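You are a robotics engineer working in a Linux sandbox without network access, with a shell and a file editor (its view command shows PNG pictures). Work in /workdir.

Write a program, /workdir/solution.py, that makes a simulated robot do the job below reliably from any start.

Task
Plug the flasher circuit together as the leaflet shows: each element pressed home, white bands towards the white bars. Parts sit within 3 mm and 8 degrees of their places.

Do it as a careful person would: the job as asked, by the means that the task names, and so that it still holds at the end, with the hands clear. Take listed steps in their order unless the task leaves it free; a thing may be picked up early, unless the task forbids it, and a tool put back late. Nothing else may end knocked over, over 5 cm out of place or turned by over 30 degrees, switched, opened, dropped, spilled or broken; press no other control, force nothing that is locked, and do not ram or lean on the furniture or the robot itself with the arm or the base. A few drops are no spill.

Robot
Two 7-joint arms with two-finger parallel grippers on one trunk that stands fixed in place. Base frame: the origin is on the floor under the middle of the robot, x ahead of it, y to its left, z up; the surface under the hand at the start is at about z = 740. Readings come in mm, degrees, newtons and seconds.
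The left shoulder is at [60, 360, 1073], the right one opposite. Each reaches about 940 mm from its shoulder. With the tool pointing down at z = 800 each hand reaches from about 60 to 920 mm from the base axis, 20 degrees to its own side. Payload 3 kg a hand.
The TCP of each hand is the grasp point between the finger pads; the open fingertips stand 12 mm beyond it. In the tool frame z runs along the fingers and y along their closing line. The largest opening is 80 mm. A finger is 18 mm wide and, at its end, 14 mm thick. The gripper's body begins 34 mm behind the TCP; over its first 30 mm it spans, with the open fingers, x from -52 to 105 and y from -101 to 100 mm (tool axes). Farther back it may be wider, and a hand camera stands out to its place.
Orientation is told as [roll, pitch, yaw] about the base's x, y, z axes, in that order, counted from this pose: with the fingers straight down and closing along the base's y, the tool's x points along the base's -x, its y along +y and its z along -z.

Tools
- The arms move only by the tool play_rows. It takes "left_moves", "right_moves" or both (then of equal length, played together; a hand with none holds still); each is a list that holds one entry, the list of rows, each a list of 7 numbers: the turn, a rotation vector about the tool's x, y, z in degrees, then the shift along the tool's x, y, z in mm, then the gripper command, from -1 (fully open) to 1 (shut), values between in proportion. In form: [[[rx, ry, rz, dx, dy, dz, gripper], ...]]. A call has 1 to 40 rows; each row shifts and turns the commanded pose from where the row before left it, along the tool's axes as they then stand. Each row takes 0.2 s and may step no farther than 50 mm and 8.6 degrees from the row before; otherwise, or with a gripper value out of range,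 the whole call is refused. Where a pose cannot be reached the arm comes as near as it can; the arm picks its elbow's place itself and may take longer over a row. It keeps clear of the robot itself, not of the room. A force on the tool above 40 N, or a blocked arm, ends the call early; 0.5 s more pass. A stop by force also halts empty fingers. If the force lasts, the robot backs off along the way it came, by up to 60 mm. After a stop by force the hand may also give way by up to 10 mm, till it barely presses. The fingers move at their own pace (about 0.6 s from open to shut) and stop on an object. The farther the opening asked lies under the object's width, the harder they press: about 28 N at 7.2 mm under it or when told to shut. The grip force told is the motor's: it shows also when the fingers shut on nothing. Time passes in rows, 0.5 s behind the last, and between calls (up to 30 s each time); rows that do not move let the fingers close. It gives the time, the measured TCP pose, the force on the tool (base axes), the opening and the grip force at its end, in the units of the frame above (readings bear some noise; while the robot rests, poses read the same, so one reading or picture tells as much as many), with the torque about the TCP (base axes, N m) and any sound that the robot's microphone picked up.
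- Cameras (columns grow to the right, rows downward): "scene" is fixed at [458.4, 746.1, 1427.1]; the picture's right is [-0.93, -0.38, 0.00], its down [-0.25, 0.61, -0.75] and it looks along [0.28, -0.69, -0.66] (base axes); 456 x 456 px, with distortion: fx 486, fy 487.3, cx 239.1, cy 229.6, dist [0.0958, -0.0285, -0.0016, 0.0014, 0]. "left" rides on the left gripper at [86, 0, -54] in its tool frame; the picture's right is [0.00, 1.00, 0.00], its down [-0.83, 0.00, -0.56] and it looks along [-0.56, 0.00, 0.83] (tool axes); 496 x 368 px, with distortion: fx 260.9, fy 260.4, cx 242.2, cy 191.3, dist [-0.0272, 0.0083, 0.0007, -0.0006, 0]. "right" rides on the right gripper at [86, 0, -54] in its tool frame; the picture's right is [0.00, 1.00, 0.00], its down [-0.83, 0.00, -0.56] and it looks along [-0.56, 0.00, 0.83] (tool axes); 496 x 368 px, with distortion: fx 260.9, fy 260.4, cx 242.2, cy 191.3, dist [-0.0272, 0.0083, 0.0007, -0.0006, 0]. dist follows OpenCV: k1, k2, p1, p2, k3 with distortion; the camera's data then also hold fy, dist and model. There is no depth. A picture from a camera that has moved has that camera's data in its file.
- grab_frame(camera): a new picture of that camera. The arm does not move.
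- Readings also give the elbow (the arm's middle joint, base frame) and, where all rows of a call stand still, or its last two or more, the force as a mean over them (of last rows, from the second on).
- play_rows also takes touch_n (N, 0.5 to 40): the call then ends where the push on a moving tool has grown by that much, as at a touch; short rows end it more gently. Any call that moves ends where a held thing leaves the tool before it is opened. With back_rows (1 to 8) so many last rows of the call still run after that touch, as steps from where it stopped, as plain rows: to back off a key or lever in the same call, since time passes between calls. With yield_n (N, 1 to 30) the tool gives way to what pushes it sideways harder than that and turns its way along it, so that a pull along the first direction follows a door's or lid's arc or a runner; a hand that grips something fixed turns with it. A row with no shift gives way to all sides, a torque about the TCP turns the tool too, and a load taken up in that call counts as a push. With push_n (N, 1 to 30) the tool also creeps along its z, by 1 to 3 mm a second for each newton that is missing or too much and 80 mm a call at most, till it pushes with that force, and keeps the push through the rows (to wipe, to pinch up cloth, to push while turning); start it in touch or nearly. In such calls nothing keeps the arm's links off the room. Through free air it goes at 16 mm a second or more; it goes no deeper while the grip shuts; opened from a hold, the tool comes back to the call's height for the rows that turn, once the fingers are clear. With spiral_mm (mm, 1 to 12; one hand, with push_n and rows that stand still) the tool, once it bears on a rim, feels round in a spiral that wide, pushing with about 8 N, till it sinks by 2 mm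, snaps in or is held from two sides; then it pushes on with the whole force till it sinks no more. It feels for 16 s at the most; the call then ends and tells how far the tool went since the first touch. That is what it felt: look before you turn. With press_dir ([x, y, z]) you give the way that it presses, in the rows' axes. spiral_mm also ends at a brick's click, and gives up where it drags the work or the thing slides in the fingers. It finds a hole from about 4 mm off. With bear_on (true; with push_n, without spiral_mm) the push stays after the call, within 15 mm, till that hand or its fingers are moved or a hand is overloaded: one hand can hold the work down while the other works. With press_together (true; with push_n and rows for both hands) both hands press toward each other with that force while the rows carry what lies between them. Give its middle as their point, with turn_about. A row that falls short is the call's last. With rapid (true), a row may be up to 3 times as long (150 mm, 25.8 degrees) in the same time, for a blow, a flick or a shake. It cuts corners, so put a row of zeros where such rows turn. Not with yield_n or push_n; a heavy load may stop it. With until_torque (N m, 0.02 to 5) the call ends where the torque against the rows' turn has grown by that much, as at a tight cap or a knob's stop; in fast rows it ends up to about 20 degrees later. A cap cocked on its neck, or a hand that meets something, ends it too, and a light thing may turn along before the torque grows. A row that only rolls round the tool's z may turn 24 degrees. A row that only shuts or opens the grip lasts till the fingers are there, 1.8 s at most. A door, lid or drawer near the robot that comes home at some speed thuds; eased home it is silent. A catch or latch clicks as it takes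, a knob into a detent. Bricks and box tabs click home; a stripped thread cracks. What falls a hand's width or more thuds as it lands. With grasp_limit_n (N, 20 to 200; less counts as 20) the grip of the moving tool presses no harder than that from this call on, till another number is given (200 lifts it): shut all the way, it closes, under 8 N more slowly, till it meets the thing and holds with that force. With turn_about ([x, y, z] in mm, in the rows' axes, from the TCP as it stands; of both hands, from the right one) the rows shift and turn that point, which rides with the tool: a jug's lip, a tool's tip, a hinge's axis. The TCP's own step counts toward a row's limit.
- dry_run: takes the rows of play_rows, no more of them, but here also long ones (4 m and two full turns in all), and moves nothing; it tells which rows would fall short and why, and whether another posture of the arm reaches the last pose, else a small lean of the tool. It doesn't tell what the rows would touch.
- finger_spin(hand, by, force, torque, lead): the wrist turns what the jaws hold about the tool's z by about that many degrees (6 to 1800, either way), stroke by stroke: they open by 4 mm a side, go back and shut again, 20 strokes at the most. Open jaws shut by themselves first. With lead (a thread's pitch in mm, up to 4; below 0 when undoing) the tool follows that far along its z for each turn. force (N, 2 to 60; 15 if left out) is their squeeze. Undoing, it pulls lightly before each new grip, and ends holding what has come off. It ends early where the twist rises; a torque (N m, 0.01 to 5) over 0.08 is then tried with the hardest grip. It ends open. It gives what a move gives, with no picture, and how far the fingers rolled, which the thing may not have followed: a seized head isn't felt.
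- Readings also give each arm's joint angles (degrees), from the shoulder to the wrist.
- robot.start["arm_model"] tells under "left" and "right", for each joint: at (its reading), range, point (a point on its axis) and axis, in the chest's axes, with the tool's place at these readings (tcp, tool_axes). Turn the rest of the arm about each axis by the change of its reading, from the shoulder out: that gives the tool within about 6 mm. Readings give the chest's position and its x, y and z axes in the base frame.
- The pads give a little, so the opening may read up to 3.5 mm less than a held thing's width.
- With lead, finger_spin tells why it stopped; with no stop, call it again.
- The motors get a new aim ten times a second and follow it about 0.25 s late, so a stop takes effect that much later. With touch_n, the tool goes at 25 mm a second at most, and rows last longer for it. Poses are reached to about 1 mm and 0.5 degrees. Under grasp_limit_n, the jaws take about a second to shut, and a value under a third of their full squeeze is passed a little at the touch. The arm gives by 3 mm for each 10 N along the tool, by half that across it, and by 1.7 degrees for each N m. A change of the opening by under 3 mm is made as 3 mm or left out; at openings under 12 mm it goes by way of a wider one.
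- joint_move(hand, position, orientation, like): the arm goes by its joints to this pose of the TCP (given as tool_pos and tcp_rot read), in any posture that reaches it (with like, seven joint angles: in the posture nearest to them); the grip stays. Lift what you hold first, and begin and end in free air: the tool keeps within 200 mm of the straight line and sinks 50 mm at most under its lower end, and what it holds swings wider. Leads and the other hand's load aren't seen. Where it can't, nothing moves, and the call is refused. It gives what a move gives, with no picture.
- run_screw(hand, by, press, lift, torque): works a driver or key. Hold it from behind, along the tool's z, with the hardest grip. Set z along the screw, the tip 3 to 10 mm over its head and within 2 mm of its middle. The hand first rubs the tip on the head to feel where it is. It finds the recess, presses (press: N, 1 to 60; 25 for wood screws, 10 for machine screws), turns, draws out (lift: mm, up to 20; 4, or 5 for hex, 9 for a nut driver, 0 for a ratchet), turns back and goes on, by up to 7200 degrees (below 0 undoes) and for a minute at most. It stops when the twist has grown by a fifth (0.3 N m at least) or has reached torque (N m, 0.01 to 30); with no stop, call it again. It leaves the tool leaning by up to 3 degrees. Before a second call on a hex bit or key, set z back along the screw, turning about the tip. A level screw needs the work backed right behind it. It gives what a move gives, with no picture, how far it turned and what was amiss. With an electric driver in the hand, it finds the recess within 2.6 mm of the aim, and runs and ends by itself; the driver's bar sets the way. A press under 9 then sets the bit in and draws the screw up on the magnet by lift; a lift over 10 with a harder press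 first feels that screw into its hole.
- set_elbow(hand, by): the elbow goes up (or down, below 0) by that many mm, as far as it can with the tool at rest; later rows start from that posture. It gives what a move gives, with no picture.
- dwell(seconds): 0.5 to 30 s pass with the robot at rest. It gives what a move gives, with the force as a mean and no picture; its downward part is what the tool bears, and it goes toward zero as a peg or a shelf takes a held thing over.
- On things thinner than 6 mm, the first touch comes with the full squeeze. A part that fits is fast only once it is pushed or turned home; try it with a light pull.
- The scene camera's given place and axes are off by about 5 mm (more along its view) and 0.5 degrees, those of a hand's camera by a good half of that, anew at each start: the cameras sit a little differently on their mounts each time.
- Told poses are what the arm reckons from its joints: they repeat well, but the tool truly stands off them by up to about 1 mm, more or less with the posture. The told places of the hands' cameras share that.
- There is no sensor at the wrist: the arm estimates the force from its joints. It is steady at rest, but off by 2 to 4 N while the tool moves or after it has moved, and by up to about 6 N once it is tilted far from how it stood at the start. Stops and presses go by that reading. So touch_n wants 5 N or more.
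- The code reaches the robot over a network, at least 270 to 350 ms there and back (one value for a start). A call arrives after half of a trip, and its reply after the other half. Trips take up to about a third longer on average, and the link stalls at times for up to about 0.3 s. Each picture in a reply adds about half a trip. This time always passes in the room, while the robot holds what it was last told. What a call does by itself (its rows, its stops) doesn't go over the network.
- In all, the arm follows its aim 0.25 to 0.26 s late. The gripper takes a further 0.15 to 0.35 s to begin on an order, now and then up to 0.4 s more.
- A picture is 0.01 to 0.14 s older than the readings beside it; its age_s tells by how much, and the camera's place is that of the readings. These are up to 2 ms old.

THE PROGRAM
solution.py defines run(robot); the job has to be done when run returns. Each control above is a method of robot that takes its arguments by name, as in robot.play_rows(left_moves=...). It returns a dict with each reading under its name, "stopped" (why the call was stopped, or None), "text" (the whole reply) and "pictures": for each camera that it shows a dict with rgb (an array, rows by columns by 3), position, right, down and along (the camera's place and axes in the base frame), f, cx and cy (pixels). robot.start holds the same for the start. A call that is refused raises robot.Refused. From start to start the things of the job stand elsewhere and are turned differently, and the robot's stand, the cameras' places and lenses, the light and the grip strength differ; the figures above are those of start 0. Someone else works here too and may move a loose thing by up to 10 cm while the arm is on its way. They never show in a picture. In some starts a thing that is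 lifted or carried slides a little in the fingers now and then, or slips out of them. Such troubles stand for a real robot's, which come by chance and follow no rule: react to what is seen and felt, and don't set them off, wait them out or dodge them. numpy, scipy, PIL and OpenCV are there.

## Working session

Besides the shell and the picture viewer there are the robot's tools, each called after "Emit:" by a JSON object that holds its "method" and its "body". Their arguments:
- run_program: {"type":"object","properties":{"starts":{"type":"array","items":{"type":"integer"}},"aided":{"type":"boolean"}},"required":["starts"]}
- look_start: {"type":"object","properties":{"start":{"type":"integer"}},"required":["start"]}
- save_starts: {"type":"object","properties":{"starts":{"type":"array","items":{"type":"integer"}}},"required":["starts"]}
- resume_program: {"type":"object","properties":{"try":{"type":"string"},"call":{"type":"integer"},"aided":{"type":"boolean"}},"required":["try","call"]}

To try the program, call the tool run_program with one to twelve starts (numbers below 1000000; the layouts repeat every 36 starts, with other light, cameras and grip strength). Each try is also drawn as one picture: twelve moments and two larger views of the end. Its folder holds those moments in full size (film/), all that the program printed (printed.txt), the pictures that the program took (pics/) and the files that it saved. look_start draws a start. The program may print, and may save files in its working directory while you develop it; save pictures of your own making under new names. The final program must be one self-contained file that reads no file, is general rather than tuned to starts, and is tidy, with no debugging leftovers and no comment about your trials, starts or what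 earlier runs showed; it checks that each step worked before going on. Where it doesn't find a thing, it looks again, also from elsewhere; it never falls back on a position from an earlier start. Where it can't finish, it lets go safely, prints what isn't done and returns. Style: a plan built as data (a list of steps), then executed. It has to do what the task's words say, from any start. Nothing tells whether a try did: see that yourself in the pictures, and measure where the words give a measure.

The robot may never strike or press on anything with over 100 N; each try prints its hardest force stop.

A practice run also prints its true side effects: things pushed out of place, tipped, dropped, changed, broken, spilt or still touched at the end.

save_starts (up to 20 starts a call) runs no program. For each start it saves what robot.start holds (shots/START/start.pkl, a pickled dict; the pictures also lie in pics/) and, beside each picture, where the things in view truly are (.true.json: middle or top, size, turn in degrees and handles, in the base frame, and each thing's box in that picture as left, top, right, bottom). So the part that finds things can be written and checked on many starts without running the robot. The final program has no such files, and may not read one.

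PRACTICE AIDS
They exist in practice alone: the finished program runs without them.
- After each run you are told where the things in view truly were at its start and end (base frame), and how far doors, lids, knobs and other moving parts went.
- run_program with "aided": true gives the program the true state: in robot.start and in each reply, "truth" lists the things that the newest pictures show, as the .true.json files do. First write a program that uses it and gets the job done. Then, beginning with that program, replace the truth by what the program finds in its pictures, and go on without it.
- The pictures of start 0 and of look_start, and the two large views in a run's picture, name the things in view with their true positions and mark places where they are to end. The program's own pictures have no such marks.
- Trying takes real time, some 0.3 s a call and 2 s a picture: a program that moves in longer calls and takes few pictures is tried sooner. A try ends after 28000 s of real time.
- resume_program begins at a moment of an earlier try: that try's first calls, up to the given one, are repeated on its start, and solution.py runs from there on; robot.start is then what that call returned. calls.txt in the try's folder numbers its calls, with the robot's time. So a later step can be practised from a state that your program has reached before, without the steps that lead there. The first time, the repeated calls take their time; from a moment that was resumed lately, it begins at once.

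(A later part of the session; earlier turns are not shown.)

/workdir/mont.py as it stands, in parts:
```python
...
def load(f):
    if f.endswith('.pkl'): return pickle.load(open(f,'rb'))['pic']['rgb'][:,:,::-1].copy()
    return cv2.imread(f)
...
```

View /workdir/v/a.png

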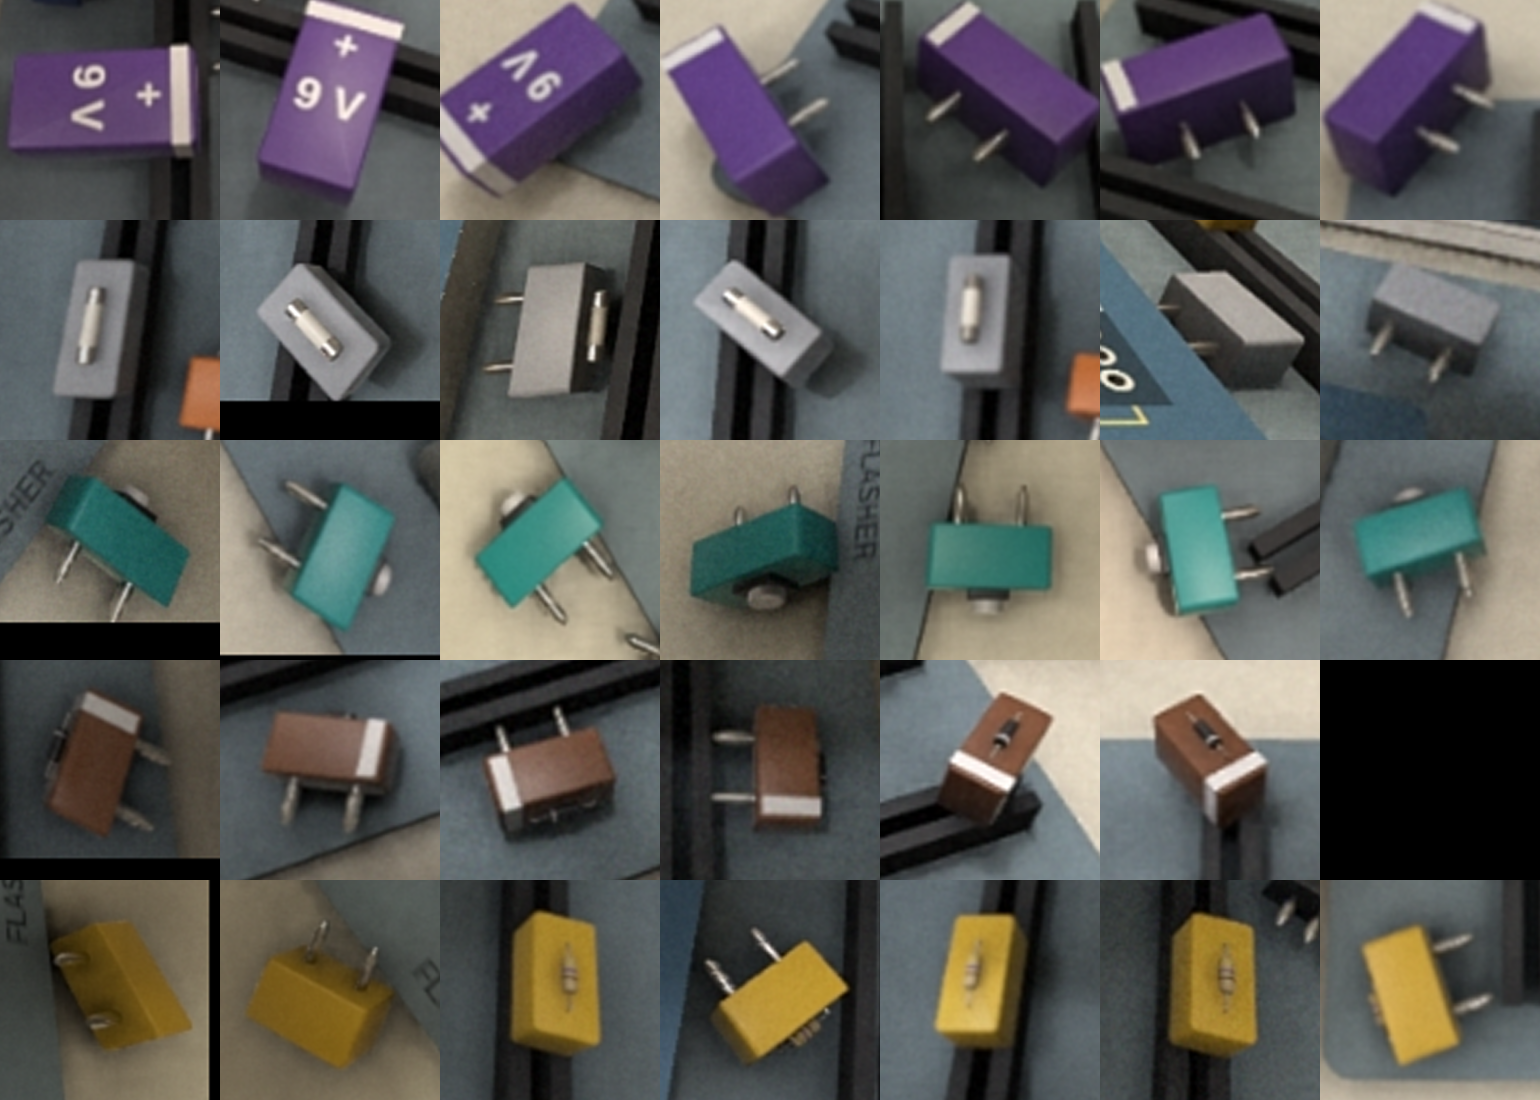

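View /workdir/v/b.png

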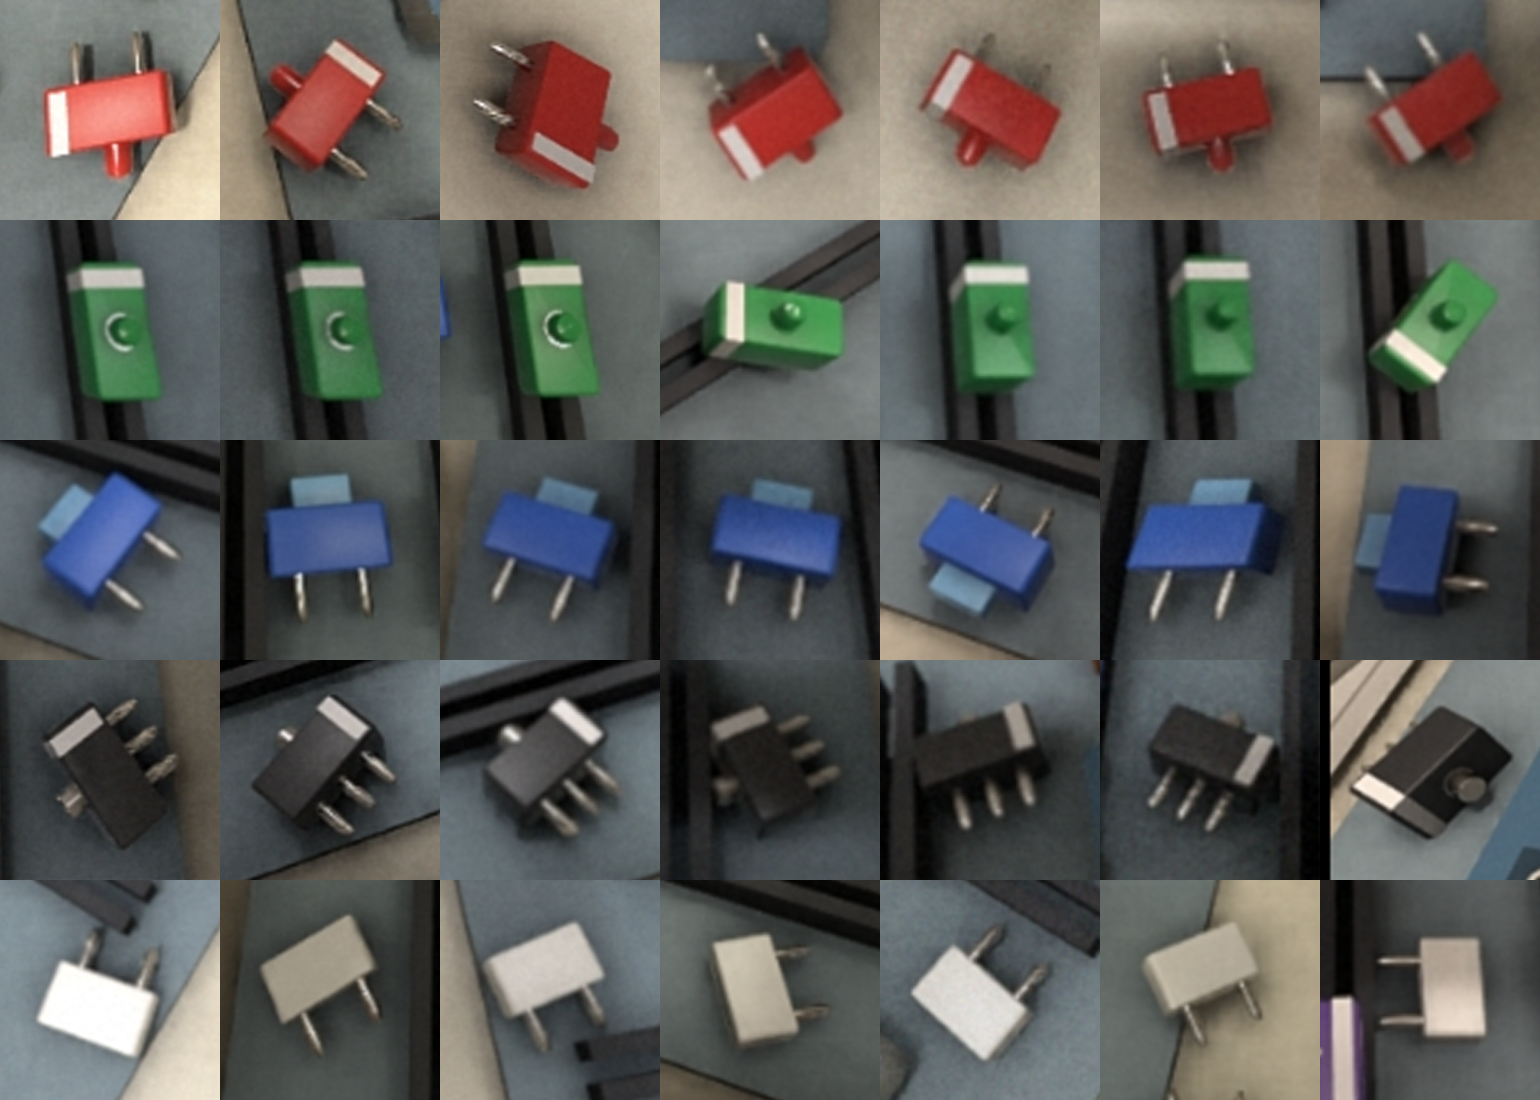

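```bash
cd /workdir; python3 - <<'E'
import json,glob
for s in range(36):
    T=json.load(open(glob.glob(f'shots/{s}/pics/*scene.true.json')[0]))['things']
    print(s,[(t['name'][:5],t['tilt']) for t in T if 'tilt' in t and min(abs(t['tilt']-a) for a in(0,90))>8 and 'shirt' not in t['name']],[(t['name'][:5],t['centre'][2]) for t in T if t.get('tilt')==90 and t['centre'][2]>760.5])
E
```

```text
0 [] []
1 [('diode', 73), ('small', 110), ('link ', 79)] []
2 [] []
3 [('red l', 100)] []
4 [('suppl', 117)] []
5 [('suppl', 37), ('red l', 125), ('link ', 100)] []
6 [] []
7 [] []
8 [] []
9 [] []
10 [('suppl', 41)] []
11 [('large', 155)] []
12 [] []
13 [('link ', 124)] []
14 [('suppl', 44)] []
15 [('suppl', 180), ('trans', 110)] []
16 [] []
17 [] []
18 [('large', 104)] []
19 [('red l', 67)] []
20 [('suppl', 33)] []
21 [] []
22 [('red l', 103)] []
23 [] []
24 [] []
25 [('trans', 9)] []
26 [] []
27 [] []
28 [('link ', 80)] []
29 [('suppl', 38)] []
30 [('red l', 77), ('link ', 105)] []
31 [('suppl', 45)] []
32 [] []
33 [] []
34 [('large', 116)] []
35 [] []
```

Emit:
{"method": "run_program", "body": {"starts": [4,5,10,11,13,14,15,19,25,30,31,34], "aided": true}}

```text
start 4: the program ran to its end; ended at 84 s after 60 calls; force stops 0; side effects: none; picture: runs/011_start4/film.png
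truly, at the start (base frame, mm): supply block middle [834.0, 263.0, 760.0], turned 154.0 degrees; fuse element middle [620.0, -140.0, 755.0], turned 98.0 degrees; key element middle [450.0, 213.0, 749.0], turned -52.0 degrees; diode element middle [714.0, -292.0, 755.0], turned -123.0 degrees; small resistor element middle [459.0, 309.0, 749.0], turned 103.0 degrees; small resistor element middle [792.0, -87.0, 755.0], turned 14.0 degrees; large resistor element middle [778.0, 192.0, 755.0], turned -127.0 degrees; large resistor element middle [676.0, -222.0, 755.0], turned 87.0 degrees; red lamp element middle [507.0, -205.0, 755.0], turned -179.0 degrees; green lamp element middle [630.0, 189.0, 755.0], turned 56.0 degrees; capacitor element middle [589.0, 336.0, 755.0], turned -169.0 degrees; capacitor element middle [767.0, -139.0, 755.0], turned 158.0 degrees; transistor element middle [797.0, 7.0, 755.0], turned 138.0 degrees; transistor element middle [777.0, 82.0, 755.0], turned -39.0 degrees; link plug middle [646.0, 309.0, 763.0], turned -99.0 degrees; link plug middle [451.0, -50.0, 746.0], turned 173.0 degrees
truly, at the end (base frame, mm): supply block middle [834.0, 263.0, 760.0], turned 154.0 degrees; fuse element middle [620.0, -140.0, 755.0], turned 98.0 degrees; key element middle [450.0, 213.0, 749.0], turned -52.0 degrees; diode element middle [714.0, -292.0, 755.0], turned -123.0 degrees; small resistor element middle [459.0, 309.0, 749.0], turned 103.0 degrees; small resistor element middle [792.0, -87.0, 755.0], turned 14.0 degrees; large resistor element middle [778.0, 192.0, 755.0], turned -127.0 degrees; large resistor element middle [676.0, -222.0, 755.0], turned 87.0 degrees; red lamp element middle [507.0, -205.0, 755.0], turned -179.0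 degrees; green lamp element middle [630.0, 189.0, 755.0], turned 56.0 degrees; capacitor element middle [589.0, 336.0, 755.0], turned -169.0 degrees; capacitor element middle [767.0, -139.0, 755.0], turned 158.0 degrees; transistor element middle [797.0, 7.0, 755.0], turned 138.0 degrees; transistor element middle [777.0, 82.0, 755.0], turned -39.0 degrees; link plug middle [646.0, 309.0, 763.0], turned -99.0 degrees; link plug middle [451.0, -50.0, 746.0], turned 173.0 degrees
[650.  30. 770.] 0.28672194
83.8 128.74696803092957

start 5: the program ran to its end; ended at 86 s after 60 calls; force stops 0; side effects: none; picture: runs/011_start5/film.png
truly, at the start (base frame, mm): supply block middle [884.0, 339.0, 755.0], turned -127.0 degrees; fuse element middle [691.0, -112.0, 765.0], turned -94.0 degrees; key element middle [574.0, 247.0, 755.0], turned -153.0 degrees; diode element middle [784.0, -236.0, 755.0], turned -30.0 degrees; small resistor element middle [568.0, 92.0, 755.0], turned 159.0 degrees; small resistor element middle [773.0, -136.0, 765.0], turned -12.0 degrees; large resistor element middle [788.0, 240.0, 755.0], turned -45.0 degrees; large resistor element middle [863.0, -247.0, 755.0], turned 5.0 degrees; red lamp element middle [542.0, 20.0, 753.0], turned -169.0 degrees; green lamp element middle [676.0, 275.0, 768.0], turned -90.0 degrees; capacitor element middle [814.0, 317.0, 755.0], turned -100.0 degrees; capacitor element middle [818.0, -125.0, 767.0], turned 0.0 degrees; transistor element middle [709.0, -247.0, 755.0], turned -152.0 degrees; transistor element middle [842.0, 172.0, 755.0], turned 91.0 degrees; link plug middle [701.0, 397.0, 752.0], turned -10.0 degrees; link plug middle [544.0, -182.0, 751.0], turned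 -128.0 degrees
truly, at the end (base frame, mm): supply block middle [884.0, 339.0, 755.0], turned -127.0 degrees; fuse element middle [691.0, -112.0, 765.0], turned -94.0 degrees; key element middle [574.0, 247.0, 755.0], turned -153.0 degrees; diode element middle [784.0, -236.0, 755.0], turned -30.0 degrees; small resistor element middle [568.0, 92.0, 755.0], turned 159.0 degrees; small resistor element middle [773.0, -136.0, 765.0], turned -12.0 degrees; large resistor element middle [788.0, 240.0, 755.0], turned -45.0 degrees; large resistor element middle [863.0, -247.0, 755.0], turned 5.0 degrees; red lamp element middle [542.0, 20.0, 753.0], turned -169.0 degrees; green lamp element middle [676.0, 275.0, 768.0], turned -90.0 degrees; capacitor element middle [814.0, 317.0, 755.0], turned -100.0 degrees; capacitor element middle [818.0, -125.0, 767.0], turned 0.0 degrees; transistor element middle [709.0, -247.0, 755.0], turned -152.0 degrees; transistor element middle [842.0, 172.0, 755.0], turned 91.0 degrees; link plug middle [701.0, 397.0, 752.0], turned -10.0 degrees; link plug middle [544.0, -182.0, 751.0], turned -128.0 degrees
[694.  76. 770.] 0.2869832
85.2 129.42883038520813

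start 10: the program ran to its end; ended at 90 s after 60 calls; force stops 0; side effects: none; picture: runs/011_start10/film.png
truly, at the start (base frame, mm): supply block middle [702.0, 213.0, 760.0], turned -65.0 degrees; fuse element middle [708.0, -225.0, 766.0], turned -179.0 degrees; key element middle [522.0, -56.0, 755.0], turned -79.0 degrees; diode element middle [652.0, -272.0, 755.0], turned 6.0 degrees; small resistor element middle [480.0, 271.0, 752.0], turned -180.0 degrees; small resistor element middle [789.0, -147.0, 755.0], turned -146.0 degrees; large resistor element middle [793.0, 170.0, 765.0], turned -133.0 degrees; large resistor element middle [738.0, -360.0, 755.0], turned -107.0 degrees; red lamp element middle [583.0, -189.0, 755.0], turned -139.0 degrees; green lamp element middle [698.0, 147.0, 755.0], turned -5.0 degrees; capacitor element middle [598.0, 214.0, 755.0], turned 12.0 degrees; capacitor element middle [768.0, -225.0, 767.0], turned 0.0 degrees; transistor element middle [832.0, -348.0, 753.0], turned 0.0 degrees; transistor element middle [788.0, 117.0, 755.0], turned -99.0 degrees; link plug middle [806.0, 302.0, 752.0], turned -64.0 degrees; link plug middle [472.0, -155.0, 746.0], turned 179.0 degrees
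truly, at the end (base frame, mm): supply block middle [702.0, 213.0, 760.0], turned -65.0 degrees; fuse element middle [708.0, -225.0, 766.0], turned -179.0 degrees; key element middle [522.0, -56.0, 755.0], turned -79.0 degrees; diode element middle [652.0, -272.0, 755.0], turned 6.0 degrees; small resistor element middle [480.0, 271.0, 752.0], turned -180.0 degrees; small resistor element middle [789.0, -147.0, 755.0], turned -146.0 degrees; large resistor element middle [793.0, 170.0, 765.0], turned -133.0 degrees; large resistor element middle [738.0, -360.0, 755.0], turned -107.0 degrees; red lamp element middle [583.0, -189.0, 755.0], turned -139.0 degrees; green lamp element middle [698.0, 147.0, 755.0], turned -5.0 degrees; capacitor element middle [598.0, 214.0, 755.0], turned 12.0 degrees; capacitor element middle [768.0, -225.0, 767.0], turned 0.0 degrees; transistor element middle [832.0, -348.0, 753.0], turned 0.0 degrees; transistor element middle [788.0, 117.0, 755.0], turned -99.0 degrees; link plug middle [806.0, 302.0, 752.0], turned -64.0 degrees; link plug middle [472.0, -155.0, 746.0], turned 179.0 degrees
[652. -28. 770.] 0.25968432
88.8 154.42684078216553

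start 11: the program ran to its end; ended at 88 s after 60 calls; force stops 0; side effects: none; picture: runs/011_start11/film.png
truly, at the start (base frame, mm): supply block middle [771.0, 436.0, 760.0], turned -167.0 degrees; fuse element middle [676.0, -75.0, 766.0], turned 90.0 degrees; key element middle [467.0, 294.0, 749.0], turned -74.0 degrees; diode element middle [744.0, -150.0, 765.0], turned -180.0 degrees; small resistor element middle [587.0, 410.0, 765.0], turned -8.0 degrees; small resistor element middle [766.0, -67.0, 765.0], turned -161.0 degrees; large resistor element middle [744.0, 325.0, 765.0], turned -90.0 degrees; large resistor element middle [748.0, -226.0, 756.0], turned -100.0 degrees; red lamp element middle [618.0, -205.0, 755.0], turned -69.0 degrees; green lamp element middle [841.0, 219.0, 755.0], turned -32.0 degrees; capacitor element middle [684.0, 364.0, 755.0], turned -174.0 degrees; capacitor element middle [838.0, 14.0, 755.0], turned 102.0 degrees; transistor element middle [704.0, -196.0, 755.0], turned -173.0 degrees; transistor element middle [819.0, 315.0, 767.0], turned -3.0 degrees; link plug middle [685.0, 436.0, 752.0], turned -89.0 degrees; link plug middle [538.0, 188.0, 750.0], turned -21.0 degrees
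truly, at the end (base frame, mm): supply block middle [771.0, 436.0, 760.0], turned -167.0 degrees; fuse element middle [676.0, -75.0, 766.0], turned 90.0 degrees; key element middle [467.0, 294.0, 749.0], turned -74.0 degrees; small resistor element middle [587.0, 410.0, 765.0], turned -8.0 degrees; small resistor element middle [766.0, -67.0, 765.0], turned -161.0 degrees; large resistor element middle [744.0, 325.0, 765.0], turned -90.0 degrees; large resistor element middle [748.0, -226.0, 756.0], turned -100.0 degrees; red lamp element middle [618.0, -205.0, 755.0], turned -69.0 degrees; green lamp element middle [841.0, 219.0, 755.0], turned -32.0 degrees; capacitor element middle [684.0, 364.0, 755.0], turned -174.0 degrees; capacitor element middle [838.0, 14.0, 755.0], turned 102.0 degrees; transistor element middle [704.0, -196.0, 755.0], turned -173.0 degrees; transistor element middle [819.0, 315.0, 767.0], turned -3.0 degrees; link plug middle [685.0, 436.0, 752.0], turned -89.0 degrees; link plug middle [538.0, 188.0, 750.0], turned -21.0 degrees; orange club t-shirt middle [700.0, -370.0, 779.0], its own corners (two of the hem, then the upper outer ends) [[724.0, -411.0, 745.0], [687.0, -372.0, 745.0], [727.0, -260.0, 745.0], [732.0, -339.0, 745.0]], the middle of its top edge [719.0, -348.0, 811.0], 16% lying open
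[700. 130. 770.] 0.28342414
87.1 144.4615614414215

start 13: the program ran to its end; ended at 91 s after 60 calls; force stops 0; side effects: none; picture: runs/011_start13/film.png
truly, at the start (base frame, mm): supply block middle [718.0, 336.0, 760.0], turned 59.0 degrees; fuse element middle [652.0, -141.0, 755.0], turned -29.0 degrees; key element middle [457.0, 49.0, 749.0], turned -171.0 degrees; diode element middle [691.0, -216.0, 755.0], turned -51.0 degrees; small resistor element middle [462.0, 306.0, 749.0], turned 11.0 degrees; small resistor element middle [780.0, 40.0, 755.0], turned 163.0 degrees; large resistor element middle [693.0, 259.0, 755.0], turned -133.0 degrees; large resistor element middle [756.0, -218.0, 755.0], turned 84.0 degrees; red lamp element middle [460.0, -121.0, 749.0], turned 54.0 degrees; green lamp element middle [626.0, 225.0, 768.0], turned -90.0 degrees; capacitor element middle [626.0, 300.0, 767.0], turned 0.0 degrees; capacitor element middle [724.0, -140.0, 755.0], turned -120.0 degrees; transistor element middle [830.0, -274.0, 753.0], turned 0.0 degrees; transistor element middle [782.0, 193.0, 755.0], turned -87.0 degrees; link plug middle [819.0, 245.0, 754.0], turned -91.0 degrees; link plug middle [547.0, -221.0, 752.0], turned 20.0 degrees
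truly, at the end (base frame, mm): supply block middle [718.0, 336.0, 760.0], turned 59.0 degrees; fuse element middle [652.0, -141.0, 755.0], turned -29.0 degrees; key element middle [457.0, 49.0, 749.0], turned -171.0 degrees; diode element middle [691.0, -216.0, 755.0], turned -51.0 degrees; small resistor element middle [462.0, 306.0, 749.0], turned 11.0 degrees; small resistor element middle [780.0, 40.0, 755.0], turned 163.0 degrees; large resistor element middle [693.0, 259.0, 755.0], turned -133.0 degrees; large resistor element middle [756.0, -218.0, 755.0], turned 84.0 degrees; red lamp element middle [460.0, -121.0, 749.0], turned 54.0 degrees; green lamp element middle [626.0, 225.0, 768.0], turned -90.0 degrees; capacitor element middle [626.0, 300.0, 767.0], turned 0.0 degrees; capacitor element middle [724.0, -140.0, 755.0], turned -120.0 degrees; transistor element middle [830.0, -274.0, 753.0], turned 0.0 degrees; transistor element middle [782.0, 193.0, 755.0], turned -87.0 degrees; link plug middle [819.0, 245.0, 754.0], turned -91.0 degrees; link plug middle [547.0, -221.0, 752.0], turned 20.0 degrees
[650.  24. 770.] 0.31477708
90.0 147.19319868087769

start 14: the program ran to its end; ended at 90 s after 60 calls; force stops 0; side effects: none; picture: runs/011_start14/film.png
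truly, at the start (base frame, mm): supply block middle [738.0, 207.0, 758.0], turned -49.0 degrees; fuse element middle [626.0, -225.0, 766.0], turned 90.0 degrees; key element middle [516.0, 162.0, 755.0], turned -70.0 degrees; diode element middle [626.0, -348.0, 755.0], turned -170.0 degrees; small resistor element middle [485.0, 260.0, 749.0], turned 14.0 degrees; small resistor element middle [676.0, -253.0, 755.0], turned -4.0 degrees; large resistor element middle [789.0, 43.0, 755.0], turned 0.0 degrees; large resistor element middle [809.0, -351.0, 755.0], turned -1.0 degrees; red lamp element middle [436.0, -87.0, 749.0], turned -31.0 degrees; green lamp element middle [626.0, 175.0, 768.0], turned -90.0 degrees; capacitor element middle [668.0, 218.0, 755.0], turned 77.0 degrees; capacitor element middle [784.0, -182.0, 755.0], turned -5.0 degrees; transistor element middle [726.0, -356.0, 755.0], turned -111.0 degrees; transistor element middle [794.0, -40.0, 755.0], turned -9.0 degrees; link plug middle [809.0, 292.0, 752.0], turned -139.0 degrees; link plug middle [496.0, -162.0, 752.0], turned 57.0 degrees
truly, at the end (base frame, mm): supply block middle [738.0, 207.0, 758.0], turned -49.0 degrees; fuse element middle [626.0, -225.0, 766.0], turned 90.0 degrees; key element middle [516.0, 162.0, 755.0], turned -70.0 degrees; diode element middle [626.0, -348.0, 755.0], turned -170.0 degrees; small resistor element middle [485.0, 260.0, 749.0], turned 14.0 degrees; small resistor element middle [676.0, -253.0, 755.0], turned -4.0 degrees; large resistor element middle [789.0, 43.0, 755.0], turned 0.0 degrees; large resistor element middle [809.0, -351.0, 755.0], turned -1.0 degrees; red lamp element middle [436.0, -87.0, 749.0], turned -31.0 degrees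; green lamp element middle [626.0, 175.0, 768.0], turned -90.0 degrees; capacitor element middle [668.0, 218.0, 755.0], turned 77.0 degrees; capacitor element middle [784.0, -182.0, 755.0], turned -5.0 degrees; transistor element middle [726.0, -356.0, 755.0], turned -111.0 degrees; transistor element middle [794.0, -40.0, 755.0], turned -9.0 degrees; link plug middle [809.0, 292.0, 752.0], turned -139.0 degrees; link plug middle [496.0, -162.0, 752.0], turned 57.0 degrees
[648. -26. 770.] 0.3144204
89.2 157.58858919143677

start 15: the program ran to its end; ended at 88 s after 60 calls; force stops 0; side effects: none; picture: runs/011_start15/film.png
truly, at the start (base frame, mm): supply block middle [864.0, 256.0, 756.0], turned 26.0 degrees; fuse element middle [632.0, -239.0, 755.0], turned 73.0 degrees; key element middle [517.0, -38.0, 755.0], turned -107.0 degrees; diode element middle [758.0, -380.0, 755.0], turned -15.0 degrees; small resistor element middle [506.0, 216.0, 755.0], turned -173.0 degrees; small resistor element middle [782.0, -135.0, 755.0], turned 178.0 degrees; large resistor element middle [785.0, 44.0, 755.0], turned -163.0 degrees; large resistor element middle [662.0, -358.0, 765.0], turned 35.0 degrees; red lamp element middle [513.0, -251.0, 755.0], turned 124.0 degrees; green lamp element middle [634.0, 117.0, 768.0], turned -19.0 degrees; capacitor element middle [610.0, 233.0, 755.0], turned 132.0 degrees; capacitor element middle [794.0, -212.0, 755.0], turned 11.0 degrees; transistor element middle [823.0, -376.0, 755.0], turned 0.0 degrees; transistor element middle [745.0, 94.0, 755.0], turned -4.0 degrees; link plug middle [825.0, 163.0, 751.0], turned 2.0 degrees; link plug middle [451.0, 31.0, 746.0], turned 113.0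 degrees
truly, at the end (base frame, mm): supply block middle [864.0, 256.0, 756.0], turned 26.0 degrees; fuse element middle [632.0, -239.0, 755.0], turned 73.0 degrees; key element middle [517.0, -38.0, 755.0], turned -107.0 degrees; diode element middle [758.0, -380.0, 755.0], turned -15.0 degrees; small resistor element middle [506.0, 216.0, 755.0], turned -173.0 degrees; small resistor element middle [782.0, -135.0, 755.0], turned 178.0 degrees; large resistor element middle [785.0, 44.0, 755.0], turned -163.0 degrees; large resistor element middle [662.0, -358.0, 765.0], turned 35.0 degrees; red lamp element middle [513.0, -251.0, 755.0], turned 124.0 degrees; green lamp element middle [634.0, 117.0, 768.0], turned -19.0 degrees; capacitor element middle [610.0, 233.0, 755.0], turned 132.0 degrees; capacitor element middle [794.0, -212.0, 755.0], turned 11.0 degrees; transistor element middle [823.0, -376.0, 755.0], turned 0.0 degrees; transistor element middle [745.0, 94.0, 755.0], turned -4.0 degrees; link plug middle [825.0, 163.0, 751.0], turned 2.0 degrees; link plug middle [451.0, 31.0, 746.0], turned 113.0 degrees
[652. -70. 770.] 0.28471795
87.8 131.58563947677612

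start 19: the program ran to its end; ended at 91 s after 60 calls; force stops 0; side effects: none; picture: runs/011_start19/film.png
truly, at the start (base frame, mm): supply block middle [621.0, 314.0, 760.0], turned -52.0 degrees; fuse element middle [626.0, -125.0, 766.0], turned 90.0 degrees; key element middle [423.0, 186.0, 749.0], turned -159.0 degrees; diode element middle [760.0, -256.0, 755.0], turned 117.0 degrees; small resistor element middle [418.0, 113.0, 749.0], turned -64.0 degrees; small resistor element middle [694.0, -125.0, 765.0], turned -90.0 degrees; large resistor element middle [694.0, 275.0, 765.0], turned -90.0 degrees; large resistor element middle [674.0, -192.0, 765.0], turned -158.0 degrees; red lamp element middle [482.0, 59.0, 751.0], turned -151.0 degrees; green lamp element middle [618.0, 240.0, 755.0], turned 49.0 degrees; capacitor element middle [769.0, 306.0, 755.0], turned 29.0 degrees; capacitor element middle [793.0, -53.0, 755.0], turned 26.0 degrees; transistor element middle [788.0, -163.0, 755.0], turned -83.0 degrees; transistor element middle [775.0, 174.0, 755.0], turned 5.0 degrees; link plug middle [759.0, 376.0, 752.0], turned 172.0 degrees; link plug middle [467.0, -178.0, 746.0], turned 112.0 degrees
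truly, at the end (base frame, mm): supply block middle [621.0, 314.0, 760.0], turned -52.0 degrees; fuse element middle [626.0, -125.0, 766.0], turned 90.0 degrees; key element middle [423.0, 186.0, 749.0], turned -159.0 degrees; diode element middle [760.0, -256.0, 755.0], turned 117.0 degrees; small resistor element middle [418.0, 113.0, 749.0], turned -64.0 degrees; small resistor element middle [694.0, -125.0, 765.0], turned -90.0 degrees; large resistor element middle [694.0, 275.0, 765.0], turned -90.0 degrees; large resistor element middle [674.0, -192.0, 765.0], turned -158.0 degrees; red lamp element middle [482.0, 59.0, 751.0], turned -151.0 degrees; green lamp element middle [618.0, 240.0, 755.0], turned 49.0 degrees; capacitor element middle [769.0, 306.0, 755.0], turned 29.0 degrees; capacitor element middle [793.0, -53.0, 755.0], turned 26.0 degrees; transistor element middle [788.0, -163.0, 755.0], turned -83.0 degrees; transistor element middle [775.0, 174.0, 755.0], turned 5.0 degrees; link plug middle [759.0, 376.0, 752.0], turned 172.0 degrees; link plug middle [467.0, -178.0, 746.0], turned 112.0 degrees
[646.  72. 770.] 0.23636079
90.1 161.3547477722168

start 25: the program ran to its end; ended at 89 s after 60 calls; force stops 0; side effects: none; picture: runs/011_start25/film.png
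truly, at the start (base frame, mm): supply block middle [731.0, 265.0, 760.0], turned 62.0 degrees; fuse element middle [708.0, -146.0, 755.0], turned -106.0 degrees; key element middle [560.0, 293.0, 766.0], turned 128.0 degrees; diode element middle [747.0, -317.0, 755.0], turned -126.0 degrees; small resistor element middle [441.0, 308.0, 749.0], turned -166.0 degrees; small resistor element middle [779.0, -132.0, 755.0], turned -147.0 degrees; large resistor element middle [694.0, 225.0, 765.0], turned -90.0 degrees; large resistor element middle [799.0, -220.0, 755.0], turned -117.0 degrees; red lamp element middle [501.0, -91.0, 755.0], turned 174.0 degrees; green lamp element middle [626.0, 225.0, 768.0], turned -90.0 degrees; capacitor element middle [667.0, 334.0, 755.0], turned -1.0 degrees; capacitor element middle [768.0, -175.0, 767.0], turned 0.0 degrees; transistor element middle [814.0, -279.0, 755.0], turned 21.0 degrees; transistor element middle [763.0, 206.0, 765.0], turned -130.0 degrees; link plug middle [666.0, 265.0, 752.0], turned -124.0 degrees; link plug middle [512.0, -195.0, 752.0], turned 20.0 degrees
truly, at the end (base frame, mm): supply block middle [731.0, 265.0, 760.0], turned 62.0 degrees; fuse element middle [708.0, -146.0, 755.0], turned -106.0 degrees; key element middle [560.0, 293.0, 766.0], turned 128.0 degrees; diode element middle [747.0, -317.0, 755.0], turned -126.0 degrees; small resistor element middle [441.0, 308.0, 749.0], turned -166.0 degrees; small resistor element middle [779.0, -132.0, 755.0], turned -147.0 degrees; large resistor element middle [694.0, 225.0, 765.0], turned -90.0 degrees; large resistor element middle [799.0, -220.0, 755.0], turned -117.0 degrees; red lamp element middle [501.0, -91.0, 755.0],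 turned 174.0 degrees; green lamp element middle [626.0, 225.0, 768.0], turned -90.0 degrees; capacitor element middle [667.0, 334.0, 755.0], turned -1.0 degrees; capacitor element middle [768.0, -175.0, 767.0], turned 0.0 degrees; transistor element middle [814.0, -279.0, 755.0], turned 21.0 degrees; transistor element middle [763.0, 206.0, 765.0], turned -130.0 degrees; link plug middle [666.0, 265.0, 752.0], turned -124.0 degrees; link plug middle [512.0, -195.0, 752.0], turned 20.0 degrees
[646.  24. 770.] 0.267324
88.2 132.98835825920105

start 30: the program ran to its end; ended at 85 s after 60 calls; force stops 0; side effects: none; picture: runs/011_start30/film.png
truly, at the start (base frame, mm): supply block middle [810.0, 378.0, 760.0], turned -165.0 degrees; fuse element middle [628.0, -90.0, 755.0], turned 106.0 degrees; key element middle [472.0, 326.0, 749.0], turned -150.0 degrees; diode element middle [702.0, -259.0, 755.0], turned 73.0 degrees; small resistor element middle [546.0, 314.0, 755.0], turned 161.0 degrees; small resistor element middle [687.0, -87.0, 755.0], turned 12.0 degrees; large resistor element middle [784.0, 200.0, 755.0], turned 162.0 degrees; large resistor element middle [636.0, -172.0, 755.0], turned 178.0 degrees; red lamp element middle [491.0, -64.0, 753.0], turned 180.0 degrees; green lamp element middle [616.0, 239.0, 755.0], turned 83.0 degrees; capacitor element middle [702.0, 386.0, 755.0], turned 165.0 degrees; capacitor element middle [784.0, -34.0, 755.0], turned 163.0 degrees; transistor element middle [657.0, -260.0, 755.0], turned -92.0 degrees; transistor element middle [749.0, 243.0, 755.0], turned 62.0 degrees; link plug middle [801.0, 75.0, 752.0], turned -25.0 degrees; link plug middle [499.0, 72.0,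 752.0], turned -61.0 degrees
truly, at the end (base frame, mm): supply block middle [810.0, 378.0, 760.0], turned -165.0 degrees; fuse element middle [628.0, -90.0, 755.0], turned 106.0 degrees; key element middle [472.0, 326.0, 749.0], turned -150.0 degrees; diode element middle [702.0, -259.0, 755.0], turned 73.0 degrees; small resistor element middle [546.0, 314.0, 755.0], turned 161.0 degrees; small resistor element middle [687.0, -87.0, 755.0], turned 12.0 degrees; large resistor element middle [784.0, 200.0, 755.0], turned 162.0 degrees; large resistor element middle [636.0, -172.0, 755.0], turned 178.0 degrees; red lamp element middle [491.0, -64.0, 753.0], turned 180.0 degrees; green lamp element middle [616.0, 239.0, 755.0], turned 83.0 degrees; capacitor element middle [702.0, 386.0, 755.0], turned 165.0 degrees; capacitor element middle [784.0, -34.0, 755.0], turned 163.0 degrees; transistor element middle [657.0, -260.0, 755.0], turned -92.0 degrees; transistor element middle [749.0, 243.0, 755.0], turned 62.0 degrees; link plug middle [801.0, 75.0, 752.0], turned -25.0 degrees; link plug middle [499.0, 72.0, 752.0], turned -61.0 degrees
[648.  76. 770.] 0.31479308
84.7 144.04261755943298

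start 31: the program ran to its end; ended at 90 s after 60 calls; force stops 0; side effects: none; picture: runs/011_start31/film.png
truly, at the start (base frame, mm): supply block middle [846.0, 306.0, 758.0], turned -143.0 degrees; fuse element middle [745.0, -132.0, 766.0], turned 127.0 degrees; key element middle [564.0, 297.0, 755.0], turned 3.0 degrees; diode element middle [795.0, -253.0, 755.0], turned -21.0 degrees; small resistor element middle [604.0, 384.0, 755.0], turned -81.0 degrees; small resistor element middle [844.0, 4.0, 755.0], turned -142.0 degrees; large resistor element middle [843.0, 213.0, 755.0], turned 149.0 degrees; large resistor element middle [729.0, -253.0, 755.0], turned -48.0 degrees; red lamp element middle [585.0, -235.0, 755.0], turned 31.0 degrees; green lamp element middle [711.0, 240.0, 755.0], turned -122.0 degrees; capacitor element middle [724.0, 383.0, 755.0], turned 18.0 degrees; capacitor element middle [805.0, -96.0, 755.0], turned -99.0 degrees; transistor element middle [835.0, -189.0, 767.0], turned 177.0 degrees; transistor element middle [788.0, 246.0, 755.0], turned -94.0 degrees; link plug middle [692.0, 319.0, 752.0], turned 170.0 degrees; link plug middle [577.0, -99.0, 752.0], turned -75.0 degrees
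truly, at the end (base frame, mm): supply block middle [846.0, 306.0, 758.0], turned -143.0 degrees; fuse element middle [745.0, -132.0, 766.0], turned 127.0 degrees; key element middle [564.0, 297.0, 755.0], turned 3.0 degrees; diode element middle [795.0, -253.0, 755.0], turned -21.0 degrees; small resistor element middle [604.0, 384.0, 755.0], turned -81.0 degrees; small resistor element middle [844.0, 4.0, 755.0], turned -142.0 degrees; large resistor element middle [843.0, 213.0, 755.0], turned 149.0 degrees; large resistor element middle [729.0, -253.0, 755.0], turned -48.0 degrees; red lamp element middle [585.0, -235.0, 755.0], turned 31.0 degrees; green lamp element middle [711.0, 240.0, 755.0], turned -122.0 degrees; capacitor element middle [724.0, 383.0, 755.0], turned 18.0 degrees; capacitor element middle [805.0, -96.0, 755.0], turned -99.0 degrees; transistor element middle [835.0, -189.0, 767.0], turned 177.0 degrees; transistor element middle [788.0, 246.0, 755.0], turned -94.0 degrees; link plug middle [692.0, 319.0, 752.0], turned 170.0 degrees; link plug middle [577.0, -99.0, 752.0], turned -75.0 degrees
[700.  78. 770.] 0.2972715
88.9 144.31952548027039

start 34: the program ran to its end; ended at 87 s after 60 calls; force stops 0; side effects: none; picture: runs/011_start34/film.png
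truly, at the start (base frame, mm): supply block middle [860.0, 364.0, 754.0], turned -125.0 degrees; fuse element middle [782.0, -153.0, 755.0], turned -11.0 degrees; key element middle [509.0, -13.0, 755.0], turned 163.0 degrees; diode element middle [746.0, -265.0, 755.0], turned -142.0 degrees; small resistor element middle [483.0, 374.0, 752.0], turned 180.0 degrees; small resistor element middle [694.0, -125.0, 765.0], turned -90.0 degrees; large resistor element middle [779.0, 135.0, 755.0], turned 131.0 degrees; large resistor element middle [627.0, -273.0, 754.0], turned -75.0 degrees; red lamp element middle [539.0, -161.0, 755.0], turned 55.0 degrees; green lamp element middle [626.0, 275.0, 768.0], turned -90.0 degrees; capacitor element middle [637.0, 381.0, 755.0], turned -115.0 degrees; capacitor element middle [782.0, -63.0, 755.0], turned -95.0 degrees; transistor element middle [809.0, -232.0, 755.0], turned 15.0 degrees; transistor element middle [669.0, 286.0, 767.0], turned 177.0 degrees; link plug middle [721.0, 320.0, 752.0], turned 43.0 degrees; link plug middle [496.0, -235.0, 748.0], turned -94.0 degrees
truly, at the end (base frame, mm): supply block middle [860.0, 364.0, 754.0], turned -125.0 degrees; fuse element middle [782.0, -153.0, 755.0], turned -11.0 degrees; key element middle [509.0, -13.0, 755.0], turned 163.0 degrees; diode element middle [746.0, -265.0, 755.0], turned -142.0 degrees; small resistor element middle [694.0, -125.0, 765.0], turned -90.0 degrees; large resistor element middle [779.0, 135.0, 755.0], turned 131.0 degrees; large resistor element middle [627.0, -273.0, 754.0], turned -75.0 degrees; red lamp element middle [539.0, -161.0, 755.0], turned 55.0 degrees; green lamp element middle [626.0, 275.0, 768.0], turned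 -90.0 degrees; capacitor element middle [637.0, 381.0, 755.0], turned -115.0 degrees; capacitor element middle [782.0, -63.0, 755.0], turned -95.0 degrees; transistor element middle [809.0, -232.0, 755.0], turned 15.0 degrees; transistor element middle [669.0, 286.0, 767.0], turned 177.0 degrees; link plug middle [721.0, 320.0, 752.0], turned 43.0 degrees; link plug middle [496.0, -235.0, 748.0], turned -94.0 degrees; orange club t-shirt middle [650.0, -421.0, 779.0], its own corners (two of the hem, then the upper outer ends) [[674.0, -462.0, 745.0], [637.0, -422.0, 745.0], [677.0, -310.0, 745.0], [682.0, -390.0, 745.0]], the middle of its top edge [669.0, -398.0, 811.0], 16% lying open
[650.  76. 770.] 0.32197455
85.9 153.1553544998169
```

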